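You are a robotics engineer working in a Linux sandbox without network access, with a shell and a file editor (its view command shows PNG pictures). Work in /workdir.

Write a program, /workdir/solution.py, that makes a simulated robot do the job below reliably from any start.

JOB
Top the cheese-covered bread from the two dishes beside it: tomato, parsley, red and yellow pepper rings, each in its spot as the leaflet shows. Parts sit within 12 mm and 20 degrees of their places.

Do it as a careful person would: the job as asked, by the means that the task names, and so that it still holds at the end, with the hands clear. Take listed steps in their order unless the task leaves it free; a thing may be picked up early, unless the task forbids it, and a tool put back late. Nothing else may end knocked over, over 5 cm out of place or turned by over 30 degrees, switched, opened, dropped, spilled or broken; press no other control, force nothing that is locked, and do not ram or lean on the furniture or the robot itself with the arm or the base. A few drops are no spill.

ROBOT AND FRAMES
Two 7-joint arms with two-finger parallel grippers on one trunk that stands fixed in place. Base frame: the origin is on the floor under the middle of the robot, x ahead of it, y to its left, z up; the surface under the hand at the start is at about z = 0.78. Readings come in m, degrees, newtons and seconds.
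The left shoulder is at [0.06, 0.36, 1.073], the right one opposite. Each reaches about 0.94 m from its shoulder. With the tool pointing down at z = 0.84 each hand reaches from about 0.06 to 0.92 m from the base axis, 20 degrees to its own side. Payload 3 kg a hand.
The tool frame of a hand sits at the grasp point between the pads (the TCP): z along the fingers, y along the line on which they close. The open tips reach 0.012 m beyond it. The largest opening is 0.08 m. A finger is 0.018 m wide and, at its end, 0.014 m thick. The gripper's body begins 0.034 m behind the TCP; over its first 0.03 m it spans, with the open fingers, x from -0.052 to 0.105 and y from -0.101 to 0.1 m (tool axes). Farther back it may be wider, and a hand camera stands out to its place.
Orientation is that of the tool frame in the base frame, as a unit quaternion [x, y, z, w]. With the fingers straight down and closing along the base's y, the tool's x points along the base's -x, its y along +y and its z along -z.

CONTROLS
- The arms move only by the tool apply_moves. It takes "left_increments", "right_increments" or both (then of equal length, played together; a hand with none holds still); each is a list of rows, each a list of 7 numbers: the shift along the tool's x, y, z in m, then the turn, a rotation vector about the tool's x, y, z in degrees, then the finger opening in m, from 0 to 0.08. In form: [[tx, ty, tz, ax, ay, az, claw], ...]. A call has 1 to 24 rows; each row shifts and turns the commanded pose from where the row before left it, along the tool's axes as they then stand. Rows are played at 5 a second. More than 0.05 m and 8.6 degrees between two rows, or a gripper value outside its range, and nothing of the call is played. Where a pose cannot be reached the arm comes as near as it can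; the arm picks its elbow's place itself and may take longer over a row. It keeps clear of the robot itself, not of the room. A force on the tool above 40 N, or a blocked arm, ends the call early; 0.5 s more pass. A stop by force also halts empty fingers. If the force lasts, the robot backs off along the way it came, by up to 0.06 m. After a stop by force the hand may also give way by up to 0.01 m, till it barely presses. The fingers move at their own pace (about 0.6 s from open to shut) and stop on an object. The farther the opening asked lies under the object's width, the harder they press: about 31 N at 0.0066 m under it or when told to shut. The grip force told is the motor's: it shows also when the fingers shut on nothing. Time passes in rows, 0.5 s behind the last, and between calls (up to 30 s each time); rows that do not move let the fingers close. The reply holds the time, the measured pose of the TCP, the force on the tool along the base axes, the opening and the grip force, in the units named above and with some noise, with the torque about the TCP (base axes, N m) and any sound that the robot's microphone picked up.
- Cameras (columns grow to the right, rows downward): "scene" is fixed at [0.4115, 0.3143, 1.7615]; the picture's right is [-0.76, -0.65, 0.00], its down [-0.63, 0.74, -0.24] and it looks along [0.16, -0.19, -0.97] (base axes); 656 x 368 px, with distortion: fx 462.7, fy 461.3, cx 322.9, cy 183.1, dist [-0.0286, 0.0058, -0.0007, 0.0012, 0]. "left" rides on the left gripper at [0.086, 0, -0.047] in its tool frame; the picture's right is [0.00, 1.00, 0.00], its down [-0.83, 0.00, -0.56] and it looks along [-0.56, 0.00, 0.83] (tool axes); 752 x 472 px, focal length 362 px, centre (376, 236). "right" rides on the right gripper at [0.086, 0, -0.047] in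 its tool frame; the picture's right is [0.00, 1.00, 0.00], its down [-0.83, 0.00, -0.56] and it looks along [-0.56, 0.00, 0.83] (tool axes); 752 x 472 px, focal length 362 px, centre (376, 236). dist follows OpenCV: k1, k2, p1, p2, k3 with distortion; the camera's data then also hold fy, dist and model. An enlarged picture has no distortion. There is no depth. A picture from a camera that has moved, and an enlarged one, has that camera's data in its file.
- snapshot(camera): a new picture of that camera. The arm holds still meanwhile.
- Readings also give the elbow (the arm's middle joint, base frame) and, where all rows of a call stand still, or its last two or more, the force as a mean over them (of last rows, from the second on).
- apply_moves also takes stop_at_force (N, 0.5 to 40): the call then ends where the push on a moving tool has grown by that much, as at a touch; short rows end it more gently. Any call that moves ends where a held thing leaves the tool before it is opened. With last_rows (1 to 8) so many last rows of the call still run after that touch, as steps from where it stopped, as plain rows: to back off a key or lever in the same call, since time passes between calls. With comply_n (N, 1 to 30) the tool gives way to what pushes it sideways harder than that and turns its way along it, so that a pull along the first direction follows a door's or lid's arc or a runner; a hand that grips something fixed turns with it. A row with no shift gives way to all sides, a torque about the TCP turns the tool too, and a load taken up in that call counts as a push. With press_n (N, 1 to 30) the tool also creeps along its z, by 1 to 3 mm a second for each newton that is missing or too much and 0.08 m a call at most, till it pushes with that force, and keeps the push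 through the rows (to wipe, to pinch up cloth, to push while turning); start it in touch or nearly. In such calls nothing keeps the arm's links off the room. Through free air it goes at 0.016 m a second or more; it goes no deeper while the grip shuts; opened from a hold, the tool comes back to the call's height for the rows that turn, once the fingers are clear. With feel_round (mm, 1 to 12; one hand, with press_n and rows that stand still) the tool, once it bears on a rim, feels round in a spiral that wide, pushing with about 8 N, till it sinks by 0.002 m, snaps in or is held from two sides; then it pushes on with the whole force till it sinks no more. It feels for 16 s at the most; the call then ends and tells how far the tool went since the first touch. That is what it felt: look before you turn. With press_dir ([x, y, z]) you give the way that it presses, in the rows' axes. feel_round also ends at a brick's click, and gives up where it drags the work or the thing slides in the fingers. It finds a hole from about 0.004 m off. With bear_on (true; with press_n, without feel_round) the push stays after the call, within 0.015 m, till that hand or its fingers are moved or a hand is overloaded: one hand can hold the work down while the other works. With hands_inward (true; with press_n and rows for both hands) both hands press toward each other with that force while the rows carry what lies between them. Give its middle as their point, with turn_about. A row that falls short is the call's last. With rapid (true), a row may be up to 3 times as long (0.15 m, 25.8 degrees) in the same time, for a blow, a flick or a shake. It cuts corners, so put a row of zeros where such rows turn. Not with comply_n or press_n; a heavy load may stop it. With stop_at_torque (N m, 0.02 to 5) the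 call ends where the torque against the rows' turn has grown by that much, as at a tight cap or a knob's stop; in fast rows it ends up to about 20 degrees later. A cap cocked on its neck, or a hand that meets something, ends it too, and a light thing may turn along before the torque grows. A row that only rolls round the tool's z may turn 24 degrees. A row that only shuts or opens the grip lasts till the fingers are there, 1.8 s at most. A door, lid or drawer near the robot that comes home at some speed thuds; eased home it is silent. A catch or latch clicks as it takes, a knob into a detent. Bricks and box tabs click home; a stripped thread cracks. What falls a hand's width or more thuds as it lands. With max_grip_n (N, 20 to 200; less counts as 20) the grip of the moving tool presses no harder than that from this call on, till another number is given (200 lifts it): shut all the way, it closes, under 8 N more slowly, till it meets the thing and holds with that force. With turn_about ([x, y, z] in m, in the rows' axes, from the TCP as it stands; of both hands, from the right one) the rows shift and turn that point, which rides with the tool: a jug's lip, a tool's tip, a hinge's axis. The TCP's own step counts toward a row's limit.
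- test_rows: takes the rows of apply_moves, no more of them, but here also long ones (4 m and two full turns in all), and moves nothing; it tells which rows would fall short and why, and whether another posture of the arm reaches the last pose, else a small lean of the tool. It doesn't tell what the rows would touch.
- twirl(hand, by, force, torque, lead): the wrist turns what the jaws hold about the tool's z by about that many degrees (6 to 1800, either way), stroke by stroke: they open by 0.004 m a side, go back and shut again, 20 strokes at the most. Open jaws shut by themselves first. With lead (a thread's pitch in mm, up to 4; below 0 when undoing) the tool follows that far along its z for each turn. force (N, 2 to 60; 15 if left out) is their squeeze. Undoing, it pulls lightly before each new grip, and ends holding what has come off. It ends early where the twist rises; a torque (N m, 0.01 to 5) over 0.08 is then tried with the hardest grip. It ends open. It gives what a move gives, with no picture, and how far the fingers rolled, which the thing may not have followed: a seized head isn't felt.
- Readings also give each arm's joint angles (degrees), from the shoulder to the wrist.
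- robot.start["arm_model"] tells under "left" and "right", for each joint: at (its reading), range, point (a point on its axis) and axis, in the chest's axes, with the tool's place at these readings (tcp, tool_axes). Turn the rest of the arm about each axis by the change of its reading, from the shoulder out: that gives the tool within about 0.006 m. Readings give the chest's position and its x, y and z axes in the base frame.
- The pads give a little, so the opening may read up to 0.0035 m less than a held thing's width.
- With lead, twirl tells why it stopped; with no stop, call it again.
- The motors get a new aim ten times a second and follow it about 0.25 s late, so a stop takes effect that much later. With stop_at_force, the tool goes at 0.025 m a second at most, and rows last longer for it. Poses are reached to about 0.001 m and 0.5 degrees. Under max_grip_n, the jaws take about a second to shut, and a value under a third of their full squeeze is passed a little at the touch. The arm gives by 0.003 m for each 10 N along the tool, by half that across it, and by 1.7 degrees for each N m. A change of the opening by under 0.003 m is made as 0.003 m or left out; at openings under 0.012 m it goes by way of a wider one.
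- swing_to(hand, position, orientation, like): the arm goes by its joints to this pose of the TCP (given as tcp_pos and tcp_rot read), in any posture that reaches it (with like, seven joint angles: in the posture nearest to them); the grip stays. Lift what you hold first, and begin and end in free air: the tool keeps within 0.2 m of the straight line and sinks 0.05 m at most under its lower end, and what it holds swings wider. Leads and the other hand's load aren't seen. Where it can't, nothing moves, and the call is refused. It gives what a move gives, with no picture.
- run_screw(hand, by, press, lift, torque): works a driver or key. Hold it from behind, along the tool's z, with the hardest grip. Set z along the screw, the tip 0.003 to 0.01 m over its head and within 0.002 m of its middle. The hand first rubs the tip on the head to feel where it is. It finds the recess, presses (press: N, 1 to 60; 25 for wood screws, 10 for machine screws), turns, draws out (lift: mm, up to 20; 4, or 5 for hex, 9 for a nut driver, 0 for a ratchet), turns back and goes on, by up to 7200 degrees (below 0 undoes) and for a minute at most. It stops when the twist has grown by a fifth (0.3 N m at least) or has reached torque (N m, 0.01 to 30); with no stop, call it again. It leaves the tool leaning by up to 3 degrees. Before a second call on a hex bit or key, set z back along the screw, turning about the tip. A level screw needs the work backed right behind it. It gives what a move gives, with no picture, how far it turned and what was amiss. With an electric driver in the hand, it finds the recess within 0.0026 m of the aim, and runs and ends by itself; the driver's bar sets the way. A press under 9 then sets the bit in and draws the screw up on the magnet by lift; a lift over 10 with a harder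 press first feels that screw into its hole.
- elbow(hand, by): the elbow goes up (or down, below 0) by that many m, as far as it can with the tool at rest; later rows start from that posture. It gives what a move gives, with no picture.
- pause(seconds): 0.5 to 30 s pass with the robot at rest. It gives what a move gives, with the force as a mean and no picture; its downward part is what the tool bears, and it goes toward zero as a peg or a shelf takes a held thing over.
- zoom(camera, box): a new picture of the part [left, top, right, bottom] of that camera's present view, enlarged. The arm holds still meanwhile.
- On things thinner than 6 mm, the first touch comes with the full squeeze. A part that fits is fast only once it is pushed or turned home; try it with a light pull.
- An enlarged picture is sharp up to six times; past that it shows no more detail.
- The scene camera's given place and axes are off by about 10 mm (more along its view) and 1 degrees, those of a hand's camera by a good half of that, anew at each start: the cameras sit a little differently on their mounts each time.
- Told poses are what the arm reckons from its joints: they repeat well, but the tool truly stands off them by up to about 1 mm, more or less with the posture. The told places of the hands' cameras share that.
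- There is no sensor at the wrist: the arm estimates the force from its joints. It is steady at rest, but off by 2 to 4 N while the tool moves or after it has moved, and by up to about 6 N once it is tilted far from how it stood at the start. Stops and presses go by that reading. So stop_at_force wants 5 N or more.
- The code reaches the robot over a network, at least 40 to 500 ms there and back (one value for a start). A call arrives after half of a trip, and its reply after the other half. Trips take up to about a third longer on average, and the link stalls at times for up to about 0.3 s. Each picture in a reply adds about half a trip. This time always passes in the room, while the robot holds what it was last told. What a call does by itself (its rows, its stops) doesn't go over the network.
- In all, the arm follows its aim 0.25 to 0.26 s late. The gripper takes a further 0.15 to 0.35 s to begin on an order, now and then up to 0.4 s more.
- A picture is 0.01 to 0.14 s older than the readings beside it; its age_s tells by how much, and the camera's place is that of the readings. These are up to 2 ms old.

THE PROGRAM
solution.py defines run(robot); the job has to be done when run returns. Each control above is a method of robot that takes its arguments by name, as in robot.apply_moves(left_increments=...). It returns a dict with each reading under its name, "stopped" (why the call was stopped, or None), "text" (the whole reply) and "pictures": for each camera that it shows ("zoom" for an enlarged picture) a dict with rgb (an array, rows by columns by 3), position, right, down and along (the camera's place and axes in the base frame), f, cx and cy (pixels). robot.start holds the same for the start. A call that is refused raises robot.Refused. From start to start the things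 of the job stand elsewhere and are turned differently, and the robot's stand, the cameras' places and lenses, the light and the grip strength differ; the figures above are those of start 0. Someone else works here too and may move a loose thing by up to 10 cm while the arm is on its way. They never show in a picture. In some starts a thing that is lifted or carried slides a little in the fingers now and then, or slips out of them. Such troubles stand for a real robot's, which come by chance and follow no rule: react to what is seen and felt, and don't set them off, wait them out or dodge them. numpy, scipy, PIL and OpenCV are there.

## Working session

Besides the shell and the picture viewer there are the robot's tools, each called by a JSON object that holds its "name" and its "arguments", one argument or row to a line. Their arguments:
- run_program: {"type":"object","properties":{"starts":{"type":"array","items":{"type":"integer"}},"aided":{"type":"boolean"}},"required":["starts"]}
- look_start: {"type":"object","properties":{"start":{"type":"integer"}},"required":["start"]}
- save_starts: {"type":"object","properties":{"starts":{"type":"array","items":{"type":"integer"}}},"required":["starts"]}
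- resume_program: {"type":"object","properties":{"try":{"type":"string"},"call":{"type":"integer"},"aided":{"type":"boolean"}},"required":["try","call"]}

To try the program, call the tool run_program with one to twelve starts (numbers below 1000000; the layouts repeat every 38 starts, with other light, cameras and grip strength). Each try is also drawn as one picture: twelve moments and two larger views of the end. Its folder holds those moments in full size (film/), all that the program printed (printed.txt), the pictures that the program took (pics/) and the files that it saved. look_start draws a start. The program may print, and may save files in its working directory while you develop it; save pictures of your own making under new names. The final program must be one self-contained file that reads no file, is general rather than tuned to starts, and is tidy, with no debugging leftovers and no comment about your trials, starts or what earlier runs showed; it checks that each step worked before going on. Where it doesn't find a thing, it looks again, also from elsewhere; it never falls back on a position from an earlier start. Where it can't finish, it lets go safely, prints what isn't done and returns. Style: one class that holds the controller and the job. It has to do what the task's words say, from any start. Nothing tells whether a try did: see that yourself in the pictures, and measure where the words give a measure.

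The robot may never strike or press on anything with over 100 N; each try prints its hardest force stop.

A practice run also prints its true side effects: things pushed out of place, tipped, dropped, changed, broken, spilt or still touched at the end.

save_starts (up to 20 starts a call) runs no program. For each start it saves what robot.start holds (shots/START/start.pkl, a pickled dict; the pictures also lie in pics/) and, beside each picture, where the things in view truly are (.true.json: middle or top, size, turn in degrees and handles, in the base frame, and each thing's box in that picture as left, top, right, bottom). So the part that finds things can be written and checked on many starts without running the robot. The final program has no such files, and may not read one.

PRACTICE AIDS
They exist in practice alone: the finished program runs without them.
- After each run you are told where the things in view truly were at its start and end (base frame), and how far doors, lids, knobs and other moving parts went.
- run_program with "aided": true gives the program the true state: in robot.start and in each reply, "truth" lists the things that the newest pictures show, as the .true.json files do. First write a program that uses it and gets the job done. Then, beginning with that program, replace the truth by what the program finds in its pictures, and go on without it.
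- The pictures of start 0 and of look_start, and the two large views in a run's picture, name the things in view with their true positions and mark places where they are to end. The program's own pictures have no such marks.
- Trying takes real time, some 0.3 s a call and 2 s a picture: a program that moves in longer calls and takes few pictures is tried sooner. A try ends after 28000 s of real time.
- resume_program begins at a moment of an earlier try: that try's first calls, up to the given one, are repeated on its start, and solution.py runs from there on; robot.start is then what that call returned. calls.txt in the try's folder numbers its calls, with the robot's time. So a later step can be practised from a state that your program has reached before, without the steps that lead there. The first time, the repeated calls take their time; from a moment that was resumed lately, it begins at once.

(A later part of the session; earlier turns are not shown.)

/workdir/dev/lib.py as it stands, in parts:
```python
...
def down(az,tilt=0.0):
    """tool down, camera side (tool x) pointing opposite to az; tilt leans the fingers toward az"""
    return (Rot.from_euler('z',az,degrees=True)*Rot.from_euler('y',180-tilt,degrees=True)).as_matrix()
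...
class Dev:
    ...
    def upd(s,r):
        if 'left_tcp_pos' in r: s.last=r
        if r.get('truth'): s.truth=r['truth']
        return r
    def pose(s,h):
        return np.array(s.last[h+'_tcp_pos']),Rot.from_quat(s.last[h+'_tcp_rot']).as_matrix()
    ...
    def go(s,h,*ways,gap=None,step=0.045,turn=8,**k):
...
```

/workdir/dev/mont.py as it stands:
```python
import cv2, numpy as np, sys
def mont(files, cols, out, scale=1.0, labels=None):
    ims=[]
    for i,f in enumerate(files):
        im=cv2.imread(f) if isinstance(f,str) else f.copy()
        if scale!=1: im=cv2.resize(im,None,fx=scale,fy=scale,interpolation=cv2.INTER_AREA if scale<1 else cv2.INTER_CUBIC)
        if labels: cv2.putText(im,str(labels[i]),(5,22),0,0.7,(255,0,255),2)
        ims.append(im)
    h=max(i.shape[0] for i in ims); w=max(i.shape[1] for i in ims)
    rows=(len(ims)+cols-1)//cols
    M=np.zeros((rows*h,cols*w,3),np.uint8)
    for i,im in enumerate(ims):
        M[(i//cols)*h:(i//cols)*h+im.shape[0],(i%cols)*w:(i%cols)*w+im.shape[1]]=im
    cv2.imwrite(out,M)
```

```bash
cd /workdir; head -24 runs/007_start0/printed.txt | cut -c1-200; ls runs/007_start0/pics | grep png | tr '\n' ' '; cd dev; python3 -c "
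from mont import *
import glob
f=sorted(glob.glob('../runs/007_start0/pics/*right.png'))[1:]
mont(f,3,'a.png',0.8,[x[-13:-10] for x in f])"
```

```text
hover t 5.8 err [ 0.1 -0.5  0.7] gap 0.041 grip 0.0 F [0.7, 0.7, 2.3] None
hold t 6.6 err [ 0.1 -0.6  0.8] gap 0.041 grip 0.1 F [0.5, 0.6, 2.1] None
pause t 8.2 err [ 0.1 -0.6  0.8] gap 0.041 grip 0.1 F [0.4, 0.6, 2.3] None
again t 8.9 err [-0.8  0.4 -0.5] gap 0.041 grip 0.0 F [0.8, -0.6, 0.4] None
down t 10.3 err [ 0.5 -0.1 -0.1] gap 0.041 grip 0.0 F [-0.3, -0.1, 1.3] None
shut t 12.0 err [ 0.4  0.  -0.1] gap 0.0265 grip 3.0 F [0.0, -0.1, 1.2] stopped in row 1 (right hand): the held thing left the tool; the commanded pose is now the measured one
shut t 13.0 err [ 0.4  0.1 -0.1] gap 0.0265 grip 3.7 F [0.0, -0.1, 1.1] None
([0.409, -0.116, 0.789], -156.0, 0, [0.784, 0.793])
up t 13.9 err [0.3 0.3 0.1] gap 0.0265 grip 3.1 F [0.0, 0.6, -0.9] None
([0.409, -0.116, 0.849], -156.0, 0, [0.844, 0.853])
over t 15.7 err [-0.4  0.   0.3] gap 0.0265 grip 3.5 F [-1.8, -0.4, 0.4] None
([0.548, 0.074, 0.849], -135.0, 0, [0.844, 0.854])
at t 16.9 err [ 0.6 -0.5  0.6] gap 0.0265 grip 3.1 F [-0.2, 0.1, 2.0] None
([0.549, 0.074, 0.82], -135.0, 0, [0.815, 0.824])
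open t 18.1 err [ 0.5 -0.4  0.6] gap 0.0365 grip 0.1 F [-0.3, 0.2, 1.8] None
([0.549, 0.073, 0.818], -136.0, 0, [0.814, 0.823])
target [0.549  0.073  0.8275] ([0.549, 0.073, 0.818], -136.0, 0, [0.814, 0.823])
hover t 22.4 err [-0.9  0.   0.6] gap 0.0335 grip 0.0 F [0.2, 0.6, 1.7] None
hold t 23.2 err [-0.8 -0.1  0.7] gap 0.0335 grip 0.0 F [0.2, 0.5, 1.6] None
pause t 24.7 err [-0.8 -0.1  0.7] gap 0.0335 grip 0.1 F [0.1, 0.6, 1.8] None
again t 25.5 err [0.  0.8 0.1] gap 0.0335 grip 0.0 F [-0.8, 1.1, 1.2] None
down t 27.1 err [ 0.4 -1.  -1.1] gap 0.0335 grip 0.1 F [0.4, 1.3, 1.4] None
shut t 28.3 err [ 0.2 -0.9 -0.9] gap 0.0211 grip 11.2 F [0.4, 1.3, 1.4] None
shut t 29.3 err [ 0.2 -0.9 -0.9] gap 0.0211 grip 10.9 F [0.4, 1.4, 1.3] None
000_left.png 000_right.png 000_scene.png 007_right.png 009_right.png 014_right.png 017_right.png 021_right.png 027_right.png 029_right.png 034_right.png 038_right.png 041_right.png 
```

View /workdir/dev/a.png

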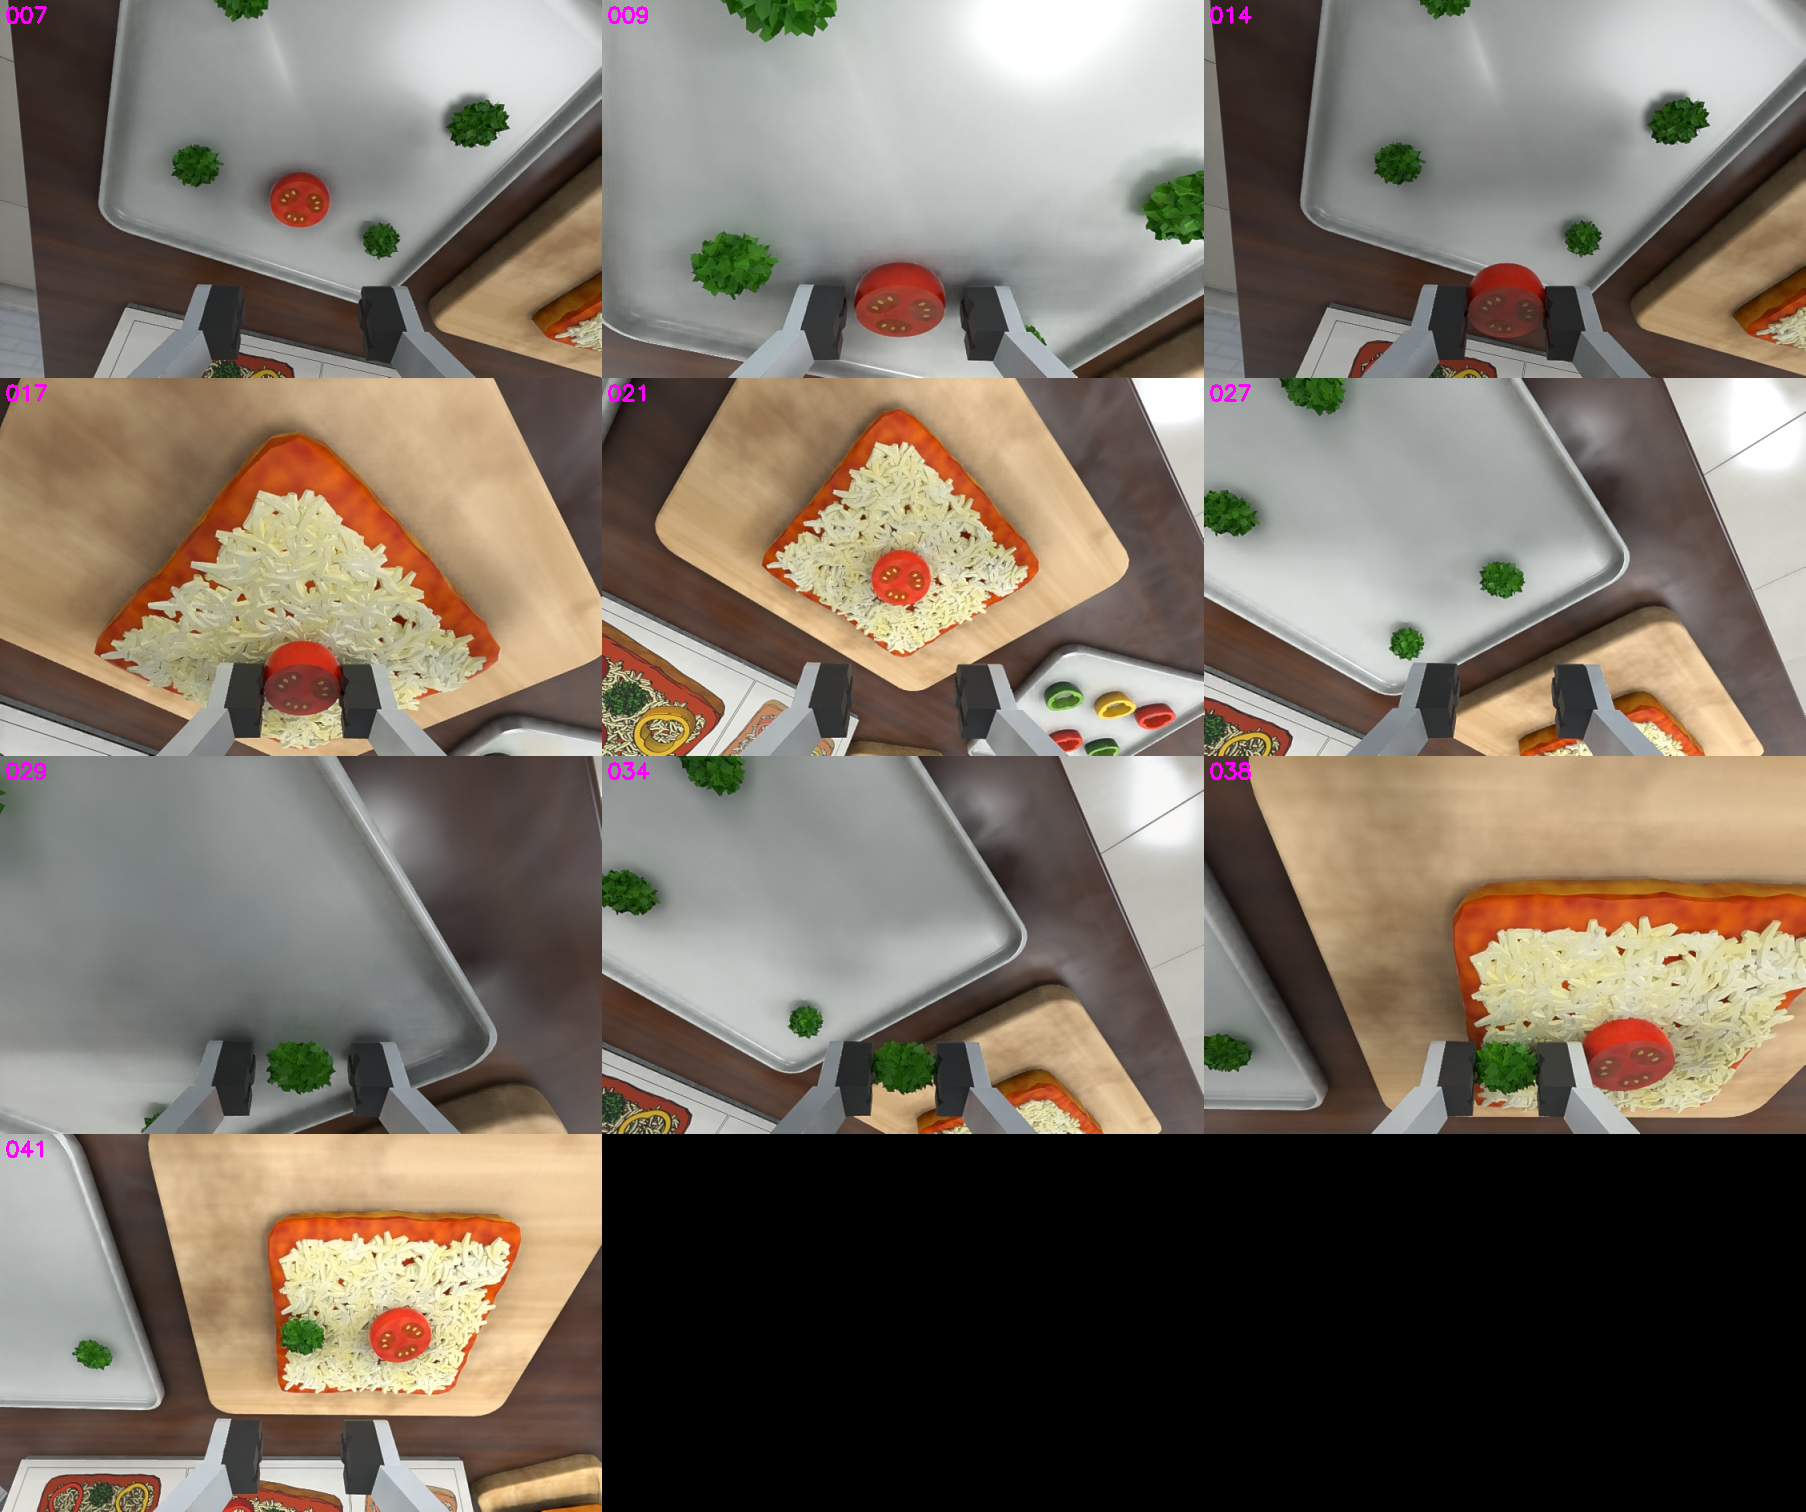

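```bash
cd /workdir; cat dev/lib.py > solution.py; cat >> solution.py <<'E'
def run(robot):
    d=Dev(robot); T0=d.truth
    T=lambda n:[x for x in T0 if n in x['name']]
    B=T('covered')[0]
    hard=abs(B['centre'][1]-0.073)>0.01
    def hold(h,g,n=1,**k):
        d.gap[h]=g; return d.upd(robot.apply_moves(**{h+'_increments':[[0,0,0,0,0,0,g]]*n},**k))
    for h,n,x,w,az in (('right','tomato',T('tomato')[0],0.031,B['yaw']+180),('right','tuft',T('tuft')[0],0.023,None),('right','tuft',T('tuft')[1],0.020,90),('left','red pepper',T('red pepper')[0],0.032,0)):
        if n=='tuft': az=(x['yaw']+(90 if az is None else 0)+60)%180-60
        if n=='red pepper': az=(T('pepper dish')[0]['yaw']+90)%180-90
        c=np.array(x['centre']); c[2]=0.784+0.0135
        d.go(h,(c+[0,0,0.25],down(az)),(c+[0,0,0.04],down(az)),gap=w+0.01); d.go(h,(c,down(az)),step=0.01)
        print(n,x['centre'],x['yaw'])
        for g in ([w+0.002,w-0.0015,w-0.005]+([w-0.0085,w-0.012,0] if hard else [])):
            r=hold(h,g,1,max_grip_n=20); r2=hold(h,g,2)
            print('  ask %.4f'%g,r[h+'_finger_gap'],r[h+'_grip_force'],r2[h+'_finger_gap'],r2[h+'_grip_force'],r['stopped'],r['text'].count('sound'))
        pic=robot.snapshot(camera=h)
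        hold(h,w+0.008); d.go(h,(c+[0,0,0.05],down(az)))
        pic=robot.snapshot(camera=h)
        x=min(d.T(n),key=lambda x:np.linalg.norm(np.array(x['centre'][:2])-c[:2])); print('  ',x)
        d.go(h,(c+[0,0,0.25],down(az)))
E
```

```text
(no output)
```

{"name": "run_program", "arguments": {
  "starts": [0,7],
  "aided": true
}}

```text
start 0: the program ran to its end; ended at 61 s after 52 calls; force stops 0; side effects: pz red0 broken; pz tomato broken; picture: runs/008_start0/film.png
truly, at the start (base frame, m): red pepper ring middle [0.736, 0.318, 0.788], turned -104.0 degrees; red pepper ring middle [0.785, 0.249, 0.788], turned 142.0 degrees; yellow pepper ring middle [0.77, 0.2, 0.788], turned 98.0 degrees; yellow pepper ring middle [0.719, 0.272, 0.788], turned -33.0 degrees; curly parsley tuft middle [0.395, -0.031, 0.791], turned -85.0 degrees; curly parsley tuft middle [0.316, -0.104, 0.791], turned -143.0 degrees; curly parsley tuft middle [0.449, -0.084, 0.791], turned -175.0 degrees; curly parsley tuft middle [0.371, -0.155, 0.791], turned 111.0 degrees; cherry tomato slice middle [0.409, -0.117, 0.788], turned -156.0 degrees; pizza leaflet middle [0.674, -0.186, 0.913], turned -134.0 degrees; cheese-covered bread middle [0.549, 0.073, 0.805], turned -135.0 degrees; small pizza board middle [0.549, 0.073, 0.788], turned -135.0 degrees; green pepper ring middle [0.703, 0.22, 0.788], turned -155.0 degrees; square pepper dish middle [0.754, 0.258, 0.785], turned -108.0 degrees; square garnish dish middle [0.383, -0.094, 0.785], turned -136.0 degrees; green pepper ring middle [0.804, 0.296, 0.788], turned 154.0 degrees
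truly, at the end (base frame, m): red pepper ring middle [0.735, 0.318, 0.788], turned -104.0 degrees; red pepper ring middle [0.785, 0.249, 0.788], turned 142.0 degrees; yellow pepper ring middle [0.77, 0.2, 0.788], turned 98.0 degrees; yellow pepper ring middle [0.719, 0.272, 0.788], turned -33.0 degrees; curly parsley tuft middle [0.395, -0.03, 0.791], turned -85.0 degrees; curly parsley tuft middle [0.316, -0.104, 0.791], turned -137.0 degrees; curly parsley tuft middle [0.449, -0.084, 0.791], turned -175.0 degrees; curly parsley tuft middle [0.371, -0.155, 0.791], turned 111.0 degrees; cherry tomato slice middle [0.408, -0.116, 0.788], turned -156.0 degrees; green pepper ring middle [0.804, 0.296, 0.788], turned 154.0 degrees; square pepper dish middle [0.754, 0.258, 0.785], turned -108.0 degrees; square garnish dish middle [0.383, -0.094, 0.785], turned -136.0 degrees; green pepper ring middle [0.703, 0.22, 0.788], turned -155.0 degrees; sweetcorn bowl middle [0.989, 0.205, 0.799], turned -135.0 degrees; cheese-covered bread middle [0.549, 0.073, 0.805], turned -135.0 degrees; small pizza board middle [0.549, 0.073, 0.788], turned -135.0 degrees
tomato [0.409, -0.117, 0.788] -156.0
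  ask 0.0330 0.0321 0.1 0.0321 0.1 None 0
  ask 0.0295 0.0294 0.7 0.0294 1.3 stopped in row 1 (right hand): the held thing left the tool; the commanded pose is now the measured one 0
  ask 0.0260 0.0238 22.3 0.0265 0.4 stopped in row 1 (right hand): the held thing left the tool; the commanded pose is now the measured one 0
   {'name': 'cherry tomato slice', 'centre': [0.408, -0.116, 0.788], 'size': [0.031, 0.031, 0.009], 'yaw': -156.0, 'tilt': 0, 'foot_top_z': [0.784, 0.793]}
tuft [0.395, -0.031, 0.791] -85.0
  ask 0.0250 0.0254 0.1 0.0254 0.0 None 0
  ask 0.0215 0.0224 2.8 0.0224 3.2 None 0
  ask 0.0180 0.0208 13.7 0.0208 14.0 None 0
   {'name': 'curly parsley tuft', 'centre': [0.395, -0.03, 0.791], 'size': [0.023, 0.02, 0.014], 'yaw': -85.0, 'tilt': 0, 'foot_top_z': [0.784, 0.798]}
tuft [0.316, -0.104, 0.791] -143.0
  ask 0.0220 0.0219 0.0 0.0219 0.1 None 0
  ask 0.0185 0.0192 3.6 0.017 30.3 None 0
  ask 0.0150 0.0173 11.3 0.0173 11.1 None 0
   {'name': 'curly parsley tuft', 'centre': [0.316, -0.104, 0.791], 'size': [0.023, 0.02, 0.014], 'yaw': -137.0, 'tilt': 0, 'foot_top_z': [0.784, 0.798]}
red pepper [0.736, 0.318, 0.788] -104.0
  ask 0.0340 0.034 0.1 0.034 0.0 None 0
  ask 0.0305 0.0251 12.8 0.0308 0.1 None 0
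  ask 0.0270 0.027 0.6 0.027 0.4 None 0
   {'name': 'red pepper ring', 'centre': [0.735, 0.318, 0.788], 'size': [0.032, 0.032, 0.009], 'yaw': -104.0, 'tilt': 0, 'foot_top_z': [0.784, 0.793]}

start 7: the program ran to its end; ended at 88 s after 76 calls; force stops 0; side effects: pz red0 broken; pz tomato broken; picture: runs/008_start7/film.png
truly, at the start (base frame, m): red pepper ring middle [0.76, 0.247, 0.788], turned -140.0 degrees; red pepper ring middle [0.76, 0.163, 0.788], turned 107.0 degrees; yellow pepper ring middle [0.719, 0.131, 0.788], turned 62.0 degrees; yellow pepper ring middle [0.718, 0.219, 0.788], turned -68.0 degrees; curly parsley tuft middle [0.408, -0.122, 0.791], turned -89.0 degrees; curly parsley tuft middle [0.324, -0.189, 0.791], turned -147.0 degrees; curly parsley tuft middle [0.458, -0.178, 0.791], turned -179.0 degrees; curly parsley tuft middle [0.375, -0.243, 0.791], turned 107.0 degrees; cherry tomato slice middle [0.415, -0.208, 0.788], turned -161.0 degrees; pizza leaflet middle [0.654, -0.277, 0.913], turned -134.0 degrees; green pepper ring middle [0.675, 0.186, 0.788], turned 170.0 degrees; square pepper dish middle [0.74, 0.188, 0.785], turned -143.0 degrees; square garnish dish middle [0.391, -0.184, 0.785], turned -140.0 degrees; green pepper ring middle [0.802, 0.19, 0.788], turned 119.0 degrees; cheese-covered bread middle [0.549, 0.002, 0.805], turned -135.0 degrees; small pizza board middle [0.549, 0.002, 0.788], turned -135.0 degrees
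truly, at the end (base frame, m): red pepper ring middle [0.759, 0.248, 0.788], turned -140.0 degrees; red pepper ring middle [0.76, 0.163, 0.788], turned 107.0 degrees; yellow pepper ring middle [0.719, 0.131, 0.788], turned 62.0 degrees; yellow pepper ring middle [0.718, 0.22, 0.788], turned -68.0 degrees; curly parsley tuft middle [0.408, -0.123, 0.791], turned -89.0 degrees; curly parsley tuft middle [0.324, -0.19, 0.791], turned -147.0 degrees; curly parsley tuft middle [0.458, -0.178, 0.791], turned -179.0 degrees; curly parsley tuft middle [0.375, -0.243, 0.791], turned 107.0 degrees; cherry tomato slice middle [0.413, -0.21, 0.788], turned -174.0 degrees; green pepper ring middle [0.802, 0.19, 0.788], turned 119.0 degrees; square garnish dish middle [0.391, -0.184, 0.785], turned -140.0 degrees; square pepper dish middle [0.74, 0.188, 0.785], turned -143.0 degrees; green pepper ring middle [0.675, 0.186, 0.788], turned 170.0 degrees; sweetcorn bowl middle [0.989, 0.134, 0.799], turned -135.0 degrees; cheese-covered bread middle [0.549, 0.002, 0.805], turned -135.0 degrees; pizza leaflet middle [0.654, -0.277, 0.913], turned -134.0 degrees
tomato [0.415, -0.208, 0.788] -161.0
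  ask 0.0330 0.033 0.1 0.033 0.0 None 0
  ask 0.0295 0.0246 9.0 0.0298 0.2 None 0
  ask 0.0260 0.0228 12.3 0.0242 15.3 stopped in row 1 (right hand): the held thing left the tool; the commanded pose is now the measured one 0
  ask 0.0225 0.0236 3.8 0.0236 3.4 None 0
  ask 0.0190 0.0218 7.8 0.0218 7.8 None 0
  ask 0.0000 0.0192 15.6 0.017 16.8 None 0
   {'name': 'cherry tomato slice', 'centre': [0.413, -0.21, 0.788], 'size': [0.031, 0.031, 0.009], 'yaw': -174.0, 'tilt': 0, 'foot_top_z': [0.784, 0.793]}
tuft [0.408, -0.122, 0.791] -89.0
  ask 0.0250 0.0248 0.1 0.0248 0.0 None 0
  ask 0.0215 0.0204 16.6 0.0204 17.2 stopped in row 1 (right hand): the held thing left the tool; the commanded pose is now the measured one 0
  ask 0.0180 0.0212 7.7 0.0212 7.1 None 0
  ask 0.0145 0.02 17.7 0.02 17.8 None 0
  ask 0.0110 0.02 17.5 0.02 17.9 None 0
  ask 0.0000 0.02 18.5 0.02 18.1 None 0
   {'name': 'curly parsley tuft', 'centre': [0.408, -0.123, 0.791], 'size': [0.023, 0.02, 0.014], 'yaw': -89.0, 'tilt': 0, 'foot_top_z': [0.784, 0.798]}
tuft [0.324, -0.189, 0.791] -147.0
  ask 0.0220 0.022 0.1 0.022 0.1 None 0
  ask 0.0185 0.0196 3.5 0.0196 3.1 None 0
  ask 0.0150 0.0188 10.6 0.0188 10.5 None 0
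  ask 0.0115 0.0176 19.5 0.0176 19.7 None 0
  ask 0.0080 0.0176 19.0 0.0176 20.1 None 0
  ask 0.0000 0.0176 20.0 0.0176 20.3 None 0
   {'name': 'curly parsley tuft', 'centre': [0.324, -0.19, 0.791], 'size': [0.023, 0.02, 0.014], 'yaw': -147.0, 'tilt': 0, 'foot_top_z': [0.784, 0.798]}
red pepper [0.76, 0.247, 0.788] -140.0
  ask 0.0340 0.034 0.1 0.034 0.0 None 0
  ask 0.0305 0.0312 2.4 0.0312 2.5 None 0
  ask 0.0270 0.0296 7.6 0.0296 7.5 None 0
  ask 0.0235 0.0268 9.5 0.0268 9.6 None 0
  ask 0.0200 0.0236 8.9 0.0236 8.7 None 0
  ask 0.0000 0.0198 16.9 0.0196 16.2 None 0
   {'name': 'red pepper ring', 'centre': [0.759, 0.248, 0.788], 'size': [0.032, 0.032, 0.009], 'yaw': -140.0, 'tilt': 0, 'foot_top_z': [0.784, 0.793]}
```

```bash
cd /workdir; cat > dev/griptest.py <<'E'
def run(robot):
    d=Dev(robot); T0=d.truth
    T=lambda n:[x for x in T0 if n in x['name']]
    B=T('covered')[0]
    key=round(robot.start['left_tcp_pos'][0],3)
    plan=PLANS[key]
    def hold(h,g,n=1,**k):
        d.gap[h]=g; return d.upd(robot.apply_moves(**{h+'_increments':[[0,0,0,0,0,0,g]]*n},**k))
    items=[('right','tomato',T('tomato')[0],0.031)]+[('left',n,x,0.032) for n in ('red pepper','yellow pepper') for x in T(n)]
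    for (h,n,x,w),(asks,kw) in zip(items,plan):
        az=B['yaw']+180 if n=='tomato' else (T('pepper dish')[0]['yaw']+90)%180-90
        c=np.array(x['centre']); c[2]=0.784+0.0135
        first=abs(d.pose(h)[0][2]-c[2])>0.1
        d.go(h,*([(c+[0,0,0.25],down(az))] if first else []),(c+[0,0,0.04],down(az)),gap=w+0.010); d.go(h,(c,down(az)),step=0.01)
        f=lambda r:'%.1f@%.1f%s'%(r[h+'_finger_gap']*1000,r[h+'_grip_force'],'!' if r['stopped'] else '')
        s='%s %s '%(n[:6],kw)
        for g in asks:
            s+=' ask %.1f: '%g+f(hold(h,g/1000,1,**kw))+' '+f(d.upd(robot.pause(seconds=0.5)))
        s+=' '+f(d.upd(robot.pause(seconds=0.5)))
        s+=' up '+f(d.go(h,(c+[0,0,0.02],down(az)),step=0.01))
        y=min(d.T(n),key=lambda x:np.linalg.norm(np.array(x['centre'][:2])-c[:2])); s+=' z%.3f'%y['centre'][2]
        s+=' down '+f(d.go(h,(c+[0,0,0.0005],down(az)),step=0.01))
        hold(h,w+0.008); d.go(h,(c+[0,0,0.04],down(az)))
        print(s)
E
cat dev/lib.py dev/griptest.py > solution.py; cat >> solution.py <<'E'
PLANS={0.474:[([28],{}),([31],{}),([30],{}),([29],{}),([28],{})],
0.603:[([27],{}),([30.5],{}),([29.5],{}),([28.5],{}),([27.5],{})],
0.531:[([29],{}),([30],{}),([29],{}),([28],{}),([27],{})],
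0.56:[([28],{'max_grip_n':20}),([30],{'max_grip_n':20}),([29],{'max_grip_n':20}),([28],{'max_grip_n':20}),([27],{'max_grip_n':20})]}
E
```

```text
(no output)
```

{"name": "run_program", "arguments": {
  "starts": [0,7,13,14],
  "aided": true
}}

```text
start 0: the program ran to its end; ended at 52 s after 45 calls; force stops 0; side effects: none; picture: runs/009_start0/film.png
truly, at the start (base frame, m): red pepper ring middle [0.736, 0.318, 0.788], turned -104.0 degrees; red pepper ring middle [0.785, 0.249, 0.788], turned 142.0 degrees; yellow pepper ring middle [0.77, 0.2, 0.788], turned 98.0 degrees; yellow pepper ring middle [0.719, 0.272, 0.788], turned -33.0 degrees; curly parsley tuft middle [0.395, -0.031, 0.791], turned -85.0 degrees; curly parsley tuft middle [0.316, -0.104, 0.791], turned -143.0 degrees; curly parsley tuft middle [0.449, -0.084, 0.791], turned -175.0 degrees; curly parsley tuft middle [0.371, -0.155, 0.791], turned 111.0 degrees; cherry tomato slice middle [0.409, -0.117, 0.788], turned -156.0 degrees; pizza leaflet middle [0.674, -0.186, 0.913], turned -134.0 degrees; cheese-covered bread middle [0.549, 0.073, 0.805], turned -135.0 degrees; small pizza board middle [0.549, 0.073, 0.788], turned -135.0 degrees; green pepper ring middle [0.703, 0.22, 0.788], turned -155.0 degrees; square pepper dish middle [0.754, 0.258, 0.785], turned -108.0 degrees; square garnish dish middle [0.383, -0.094, 0.785], turned -136.0 degrees; green pepper ring middle [0.804, 0.296, 0.788], turned 154.0 degrees
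truly, at the end (base frame, m): red pepper ring middle [0.737, 0.318, 0.788], turned -105.0 degrees; red pepper ring middle [0.784, 0.249, 0.788], turned 143.0 degrees; yellow pepper ring middle [0.769, 0.201, 0.788], turned 97.0 degrees; yellow pepper ring middle [0.719, 0.272, 0.788], turned -32.0 degrees; curly parsley tuft middle [0.395, -0.031, 0.791], turned -85.0 degrees; curly parsley tuft middle [0.316, -0.104, 0.791], turned -143.0 degrees; curly parsley tuft middle [0.449, -0.084, 0.791], turned -175.0 degrees; curly parsley tuft middle [0.371, -0.155, 0.791], turned 111.0 degrees; cherry tomato slice middle [0.409, -0.117, 0.788], turned -156.0 degrees; square garnish dish middle [0.383, -0.094, 0.785], turned -136.0 degrees; square pepper dish middle [0.757, 0.258, 0.785], turned -108.0 degrees; green pepper ring middle [0.705, 0.219, 0.788], turned -155.0 degrees; green pepper ring middle [0.806, 0.296, 0.788], turned 154.0 degrees; cheese-covered bread middle [0.549, 0.073, 0.805], turned -135.0 degrees; small pizza board middle [0.549, 0.073, 0.788], turned -135.0 degrees; pizza leaflet middle [0.674, -0.186, 0.913], turned -134.0 degrees
tomato {}  ask 28.0: 28.6@1.9 28.4@1.9 28.4@1.1 up 28.4@1.5 z0.808 down 28.6@1.2
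red pe {}  ask 31.0: 31.3@0.9 31.3@1.3 31.3@1.2 up 31.3@1.1 z0.809 down 31.3@1.2
red pe {}  ask 30.0: 30.5@4.2 30.5@3.8 30.5@3.8 up 30.5@4.6 z0.809 down 30.5@4.4
yellow {}  ask 29.0: 30.0@4.6 30.0@4.9 30.0@5.0 up 30.0@5.0 z0.808 down 30.0@4.4
yellow {}  ask 28.0: 29.7@8.0 29.7@7.8 29.7@7.6 up 29.7@8.1 z0.808 down 29.7@7.9

start 7: the program ran to its end; ended at 55 s after 45 calls; force stops 0; side effects: none; picture: runs/009_start7/film.png
truly, at the start (base frame, m): red pepper ring middle [0.76, 0.247, 0.788], turned -140.0 degrees; red pepper ring middle [0.76, 0.163, 0.788], turned 107.0 degrees; yellow pepper ring middle [0.719, 0.131, 0.788], turned 62.0 degrees; yellow pepper ring middle [0.718, 0.219, 0.788], turned -68.0 degrees; curly parsley tuft middle [0.408, -0.122, 0.791], turned -89.0 degrees; curly parsley tuft middle [0.324, -0.189, 0.791], turned -147.0 degrees; curly parsley tuft middle [0.458, -0.178, 0.791], turned -179.0 degrees; curly parsley tuft middle [0.375, -0.243, 0.791], turned 107.0 degrees; cherry tomato slice middle [0.415, -0.208, 0.788], turned -161.0 degrees; pizza leaflet middle [0.654, -0.277, 0.913], turned -134.0 degrees; green pepper ring middle [0.675, 0.186, 0.788], turned 170.0 degrees; square pepper dish middle [0.74, 0.188, 0.785], turned -143.0 degrees; square garnish dish middle [0.391, -0.184, 0.785], turned -140.0 degrees; green pepper ring middle [0.802, 0.19, 0.788], turned 119.0 degrees; cheese-covered bread middle [0.549, 0.002, 0.805], turned -135.0 degrees; small pizza board middle [0.549, 0.002, 0.788], turned -135.0 degrees
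truly, at the end (base frame, m): red pepper ring middle [0.759, 0.247, 0.788], turned -140.0 degrees; red pepper ring middle [0.76, 0.164, 0.788], turned 107.0 degrees; yellow pepper ring middle [0.717, 0.132, 0.788], turned 62.0 degrees; yellow pepper ring middle [0.718, 0.219, 0.788], turned -69.0 degrees; curly parsley tuft middle [0.408, -0.122, 0.791], turned -89.0 degrees; curly parsley tuft middle [0.324, -0.189, 0.791], turned -147.0 degrees; curly parsley tuft middle [0.458, -0.178, 0.791], turned -179.0 degrees; curly parsley tuft middle [0.375, -0.243, 0.791], turned 107.0 degrees; cherry tomato slice middle [0.415, -0.207, 0.788], turned -160.0 degrees; square garnish dish middle [0.391, -0.184, 0.785], turned -140.0 degrees; square pepper dish middle [0.74, 0.188, 0.785], turned -143.0 degrees; green pepper ring middle [0.675, 0.186, 0.788], turned 170.0 degrees; green pepper ring middle [0.802, 0.19, 0.788], turned 119.0 degrees; pizza leaflet middle [0.654, -0.277, 0.913], turned -134.0 degrees; cheese-covered bread middle [0.549, 0.002, 0.805], turned -135.0 degrees; small pizza board middle [0.549, 0.002, 0.788], turned -135.0 degrees
tomato {}  ask 27.0: 27.8@3.5 27.6@2.2 27.6@2.2 up 27.6@2.7 z0.808 down 27.6@2.6
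red pe {}  ask 30.5: 31.2@1.9 31.2@2.3 31.2@2.1 up 31.2@1.6 z0.808 down 31.2@1.9
red pe {}  ask 29.5: 30.8@3.0 30.8@3.5 30.8@3.3 up 30.8@3.2 z0.809 down 30.8@3.6
yellow {}  ask 28.5: 30.4@5.1 30.2@4.5 30.2@4.0 up 30.2@4.1 z0.808 down 30.2@4.5
yellow {}  ask 27.5: 29.8@7.4 29.8@7.0 29.8@6.9 up 29.8@6.7 z0.809 down 30.0@7.1

start 13: the program ran to its end; ended at 66 s after 45 calls; force stops 0; side effects: none; picture: runs/009_start13/film.png
truly, at the start (base frame, m): red pepper ring middle [0.781, 0.252, 0.788], turned -143.0 degrees; red pepper ring middle [0.777, 0.168, 0.788], turned 103.0 degrees; yellow pepper ring middle [0.734, 0.138, 0.788], turned 59.0 degrees; yellow pepper ring middle [0.739, 0.227, 0.788], turned -72.0 degrees; curly parsley tuft middle [0.398, -0.1, 0.791], turned -76.0 degrees; curly parsley tuft middle [0.331, -0.184, 0.791], turned -134.0 degrees; curly parsley tuft middle [0.459, -0.143, 0.791], turned -166.0 degrees; curly parsley tuft middle [0.393, -0.225, 0.791], turned 119.0 degrees; cherry tomato slice middle [0.424, -0.182, 0.788], turned -148.0 degrees; pizza leaflet middle [0.645, -0.27, 0.913], turned -134.0 degrees; cheese-covered bread middle [0.549, 0.002, 0.805], turned -135.0 degrees; square garnish dish middle [0.395, -0.164, 0.785], turned -128.0 degrees; small pizza board middle [0.549, 0.002, 0.788], turned -135.0 degrees; green pepper ring middle [0.694, 0.196, 0.788], turned 166.0 degrees; square pepper dish middle [0.758, 0.194, 0.785], turned -146.0 degrees; green pepper ring middle [0.821, 0.193, 0.788], turned 115.0 degrees
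truly, at the end (base frame, m): red pepper ring middle [0.781, 0.252, 0.788], turned -143.0 degrees; red pepper ring middle [0.776, 0.168, 0.788], turned 103.0 degrees; yellow pepper ring middle [0.734, 0.138, 0.788], turned 58.0 degrees; yellow pepper ring middle [0.739, 0.226, 0.788], turned -71.0 degrees; curly parsley tuft middle [0.398, -0.1, 0.791], turned -76.0 degrees; curly parsley tuft middle [0.331, -0.184, 0.791], turned -134.0 degrees; curly parsley tuft middle [0.459, -0.143, 0.791], turned -166.0 degrees; curly parsley tuft middle [0.393, -0.225, 0.791], turned 119.0 degrees; cherry tomato slice middle [0.424, -0.182, 0.788], turned -147.0 degrees; square garnish dish middle [0.395, -0.164, 0.785], turned -128.0 degrees; square pepper dish middle [0.758, 0.194, 0.785], turned -146.0 degrees; green pepper ring middle [0.694, 0.196, 0.788], turned 166.0 degrees; green pepper ring middle [0.821, 0.193, 0.788], turned 115.0 degrees; cheese-covered bread middle [0.549, 0.002, 0.805], turned -135.0 degrees; small pizza board middle [0.549, 0.002, 0.788], turned -135.0 degrees; pizza leaflet middle [0.645, -0.27, 0.913], turned -134.0 degrees
tomato {}  ask 29.0: 28.6@0.1 28.6@0.0 28.6@0.0 up 28.6@0.0 z0.788 down 28.6@0.1
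red pe {}  ask 30.0: 30.8@3.3 30.8@3.1 30.8@3.3 up 30.8@3.0 z0.809 down 30.8@3.1
red pe {}  ask 29.0: 30.1@5.8 30.1@6.3 30.1@6.3 up 30.1@5.8 z0.807 down 30.1@6.6
yellow {}  ask 28.0: 29.2@10.3 28.7@8.9 28.7@9.3 up 28.7@9.2 z0.810 down 28.7@8.4
yellow {}  ask 27.0: 28.6@10.9 28.2@9.8 28.2@9.6 up 28.2@10.0 z0.807 down 28.2@9.8

start 14: the program ran to its end; ended at 60 s after 45 calls; force stops 0; side effects: pz red1 broken; pz yellow0 broken; pz yellow1 broken; pz tomato broken; picture: runs/009_start14/film.png
truly, at the start (base frame, m): red pepper ring middle [0.781, 0.255, 0.788], turned -139.0 degrees; red pepper ring middle [0.783, 0.171, 0.788], turned 108.0 degrees; yellow pepper ring middle [0.742, 0.138, 0.788], turned 63.0 degrees; yellow pepper ring middle [0.74, 0.227, 0.788], turned -67.0 degrees; curly parsley tuft middle [0.451, -0.068, 0.791], turned -87.0 degrees; curly parsley tuft middle [0.37, -0.138, 0.791], turned -145.0 degrees; curly parsley tuft middle [0.503, -0.122, 0.791], turned -177.0 degrees; curly parsley tuft middle [0.424, -0.19, 0.791], turned 109.0 degrees; cherry tomato slice middle [0.462, -0.154, 0.788], turned -158.0 degrees; pizza leaflet middle [0.69, -0.243, 0.913], turned -137.0 degrees; green pepper ring middle [0.698, 0.193, 0.788], turned 171.0 degrees; square pepper dish middle [0.762, 0.196, 0.785], turned -142.0 degrees; cheese-covered bread middle [0.585, 0.038, 0.805], turned -135.0 degrees; square garnish dish middle [0.437, -0.13, 0.785], turned -138.0 degrees; small pizza board middle [0.585, 0.038, 0.788], turned -135.0 degrees; green pepper ring middle [0.825, 0.199, 0.788], turned 120.0 degrees
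truly, at the end (base frame, m): red pepper ring middle [0.782, 0.254, 0.788], turned -140.0 degrees; red pepper ring middle [0.783, 0.17, 0.788], turned 107.0 degrees; yellow pepper ring middle [0.742, 0.138, 0.788], turned 63.0 degrees; yellow pepper ring middle [0.741, 0.226, 0.788], turned -67.0 degrees; curly parsley tuft middle [0.451, -0.068, 0.791], turned -87.0 degrees; curly parsley tuft middle [0.37, -0.138, 0.791], turned -145.0 degrees; curly parsley tuft middle [0.503, -0.122, 0.791], turned -177.0 degrees; curly parsley tuft middle [0.424, -0.19, 0.791], turned 109.0 degrees; cherry tomato slice middle [0.464, -0.152, 0.788], turned -170.0 degrees; square garnish dish middle [0.437, -0.13, 0.785], turned -138.0 degrees; square pepper dish middle [0.762, 0.196, 0.785], turned -142.0 degrees; green pepper ring middle [0.698, 0.193, 0.788], turned 171.0 degrees; green pepper ring middle [0.825, 0.199, 0.788], turned 120.0 degrees; cheese-covered bread middle [0.585, 0.038, 0.805], turned -135.0 degrees; small pizza board middle [0.585, 0.038, 0.788], turned -135.0 degrees; pizza leaflet middle [0.69, -0.243, 0.913], turned -137.0 degrees
tomato {'max_grip_n': 20}  ask 28.0: 22.0@13.4! 27.9@0.0 27.9@0.0 up 27.9@0.0 z0.788 down 27.9@0.1
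STOPPED stopped in row 1 (left hand): the held thing left the tool; the commanded pose is now the measured one
short left 0.011607325273291917 clock: 21.8
left_tcp_pos: [0.7811, 0.2546, 0.8059]
left_tcp_rot: [-0.324, 0.946, -0.001, 0.001]
left_ft_force: [1.2, 0.5, -1.2]
left_torque: [0.01, 0.1, -0.09]
left_finger_gap: 0.0301
left_grip_force: 4.3
left_joint angles: [7.6, 51.3, 1.0, 80.3, -1.0, 48.2, 46.6]
left_elbow: [0.3561, 0.3191, 1.206]
red pe {'max_grip_n': 20}  ask 30.0: 30.1@5.3 30.1@4.0 30.1@4.5 up 30.1@4.3! z0.797 down 30.0@4.4
red pe {'max_grip_n': 20}  ask 29.0: 23.7@13.6! 29.0@0.2 29.0@0.0 up 29.0@0.1 z0.788 down 29.0@0.1
yellow {'max_grip_n': 20}  ask 28.0: 23.0@14.7! 28.6@0.0 28.6@0.0 up 28.6@0.2 z0.788 down 28.6@0.1
STOPPED stopped in row 1 (left hand): the held thing left the tool; the commanded pose is now the measured one
short left 0.011624973118248543 clock: 56.6
left_tcp_pos: [0.7403, 0.2277, 0.8059]
left_tcp_rot: [-0.327, 0.945, 0.001, 0.003]
left_ft_force: [1.0, 0.3, -1.4]
left_torque: [-0.07, 0.07, -0.12]
left_finger_gap: 0.0273
left_grip_force: 0.1
left_joint angles: [11.2, 45.2, -0.1, 91.8, -0.2, 42.8, 49.4]
left_elbow: [0.3371, 0.305, 1.23
yellow {'max_grip_n': 20}  ask 27.0: 27.3@11.6 27.3@0.1 27.3@0.0 up 27.3@0.1! z0.788 down 27.3@0.0
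```

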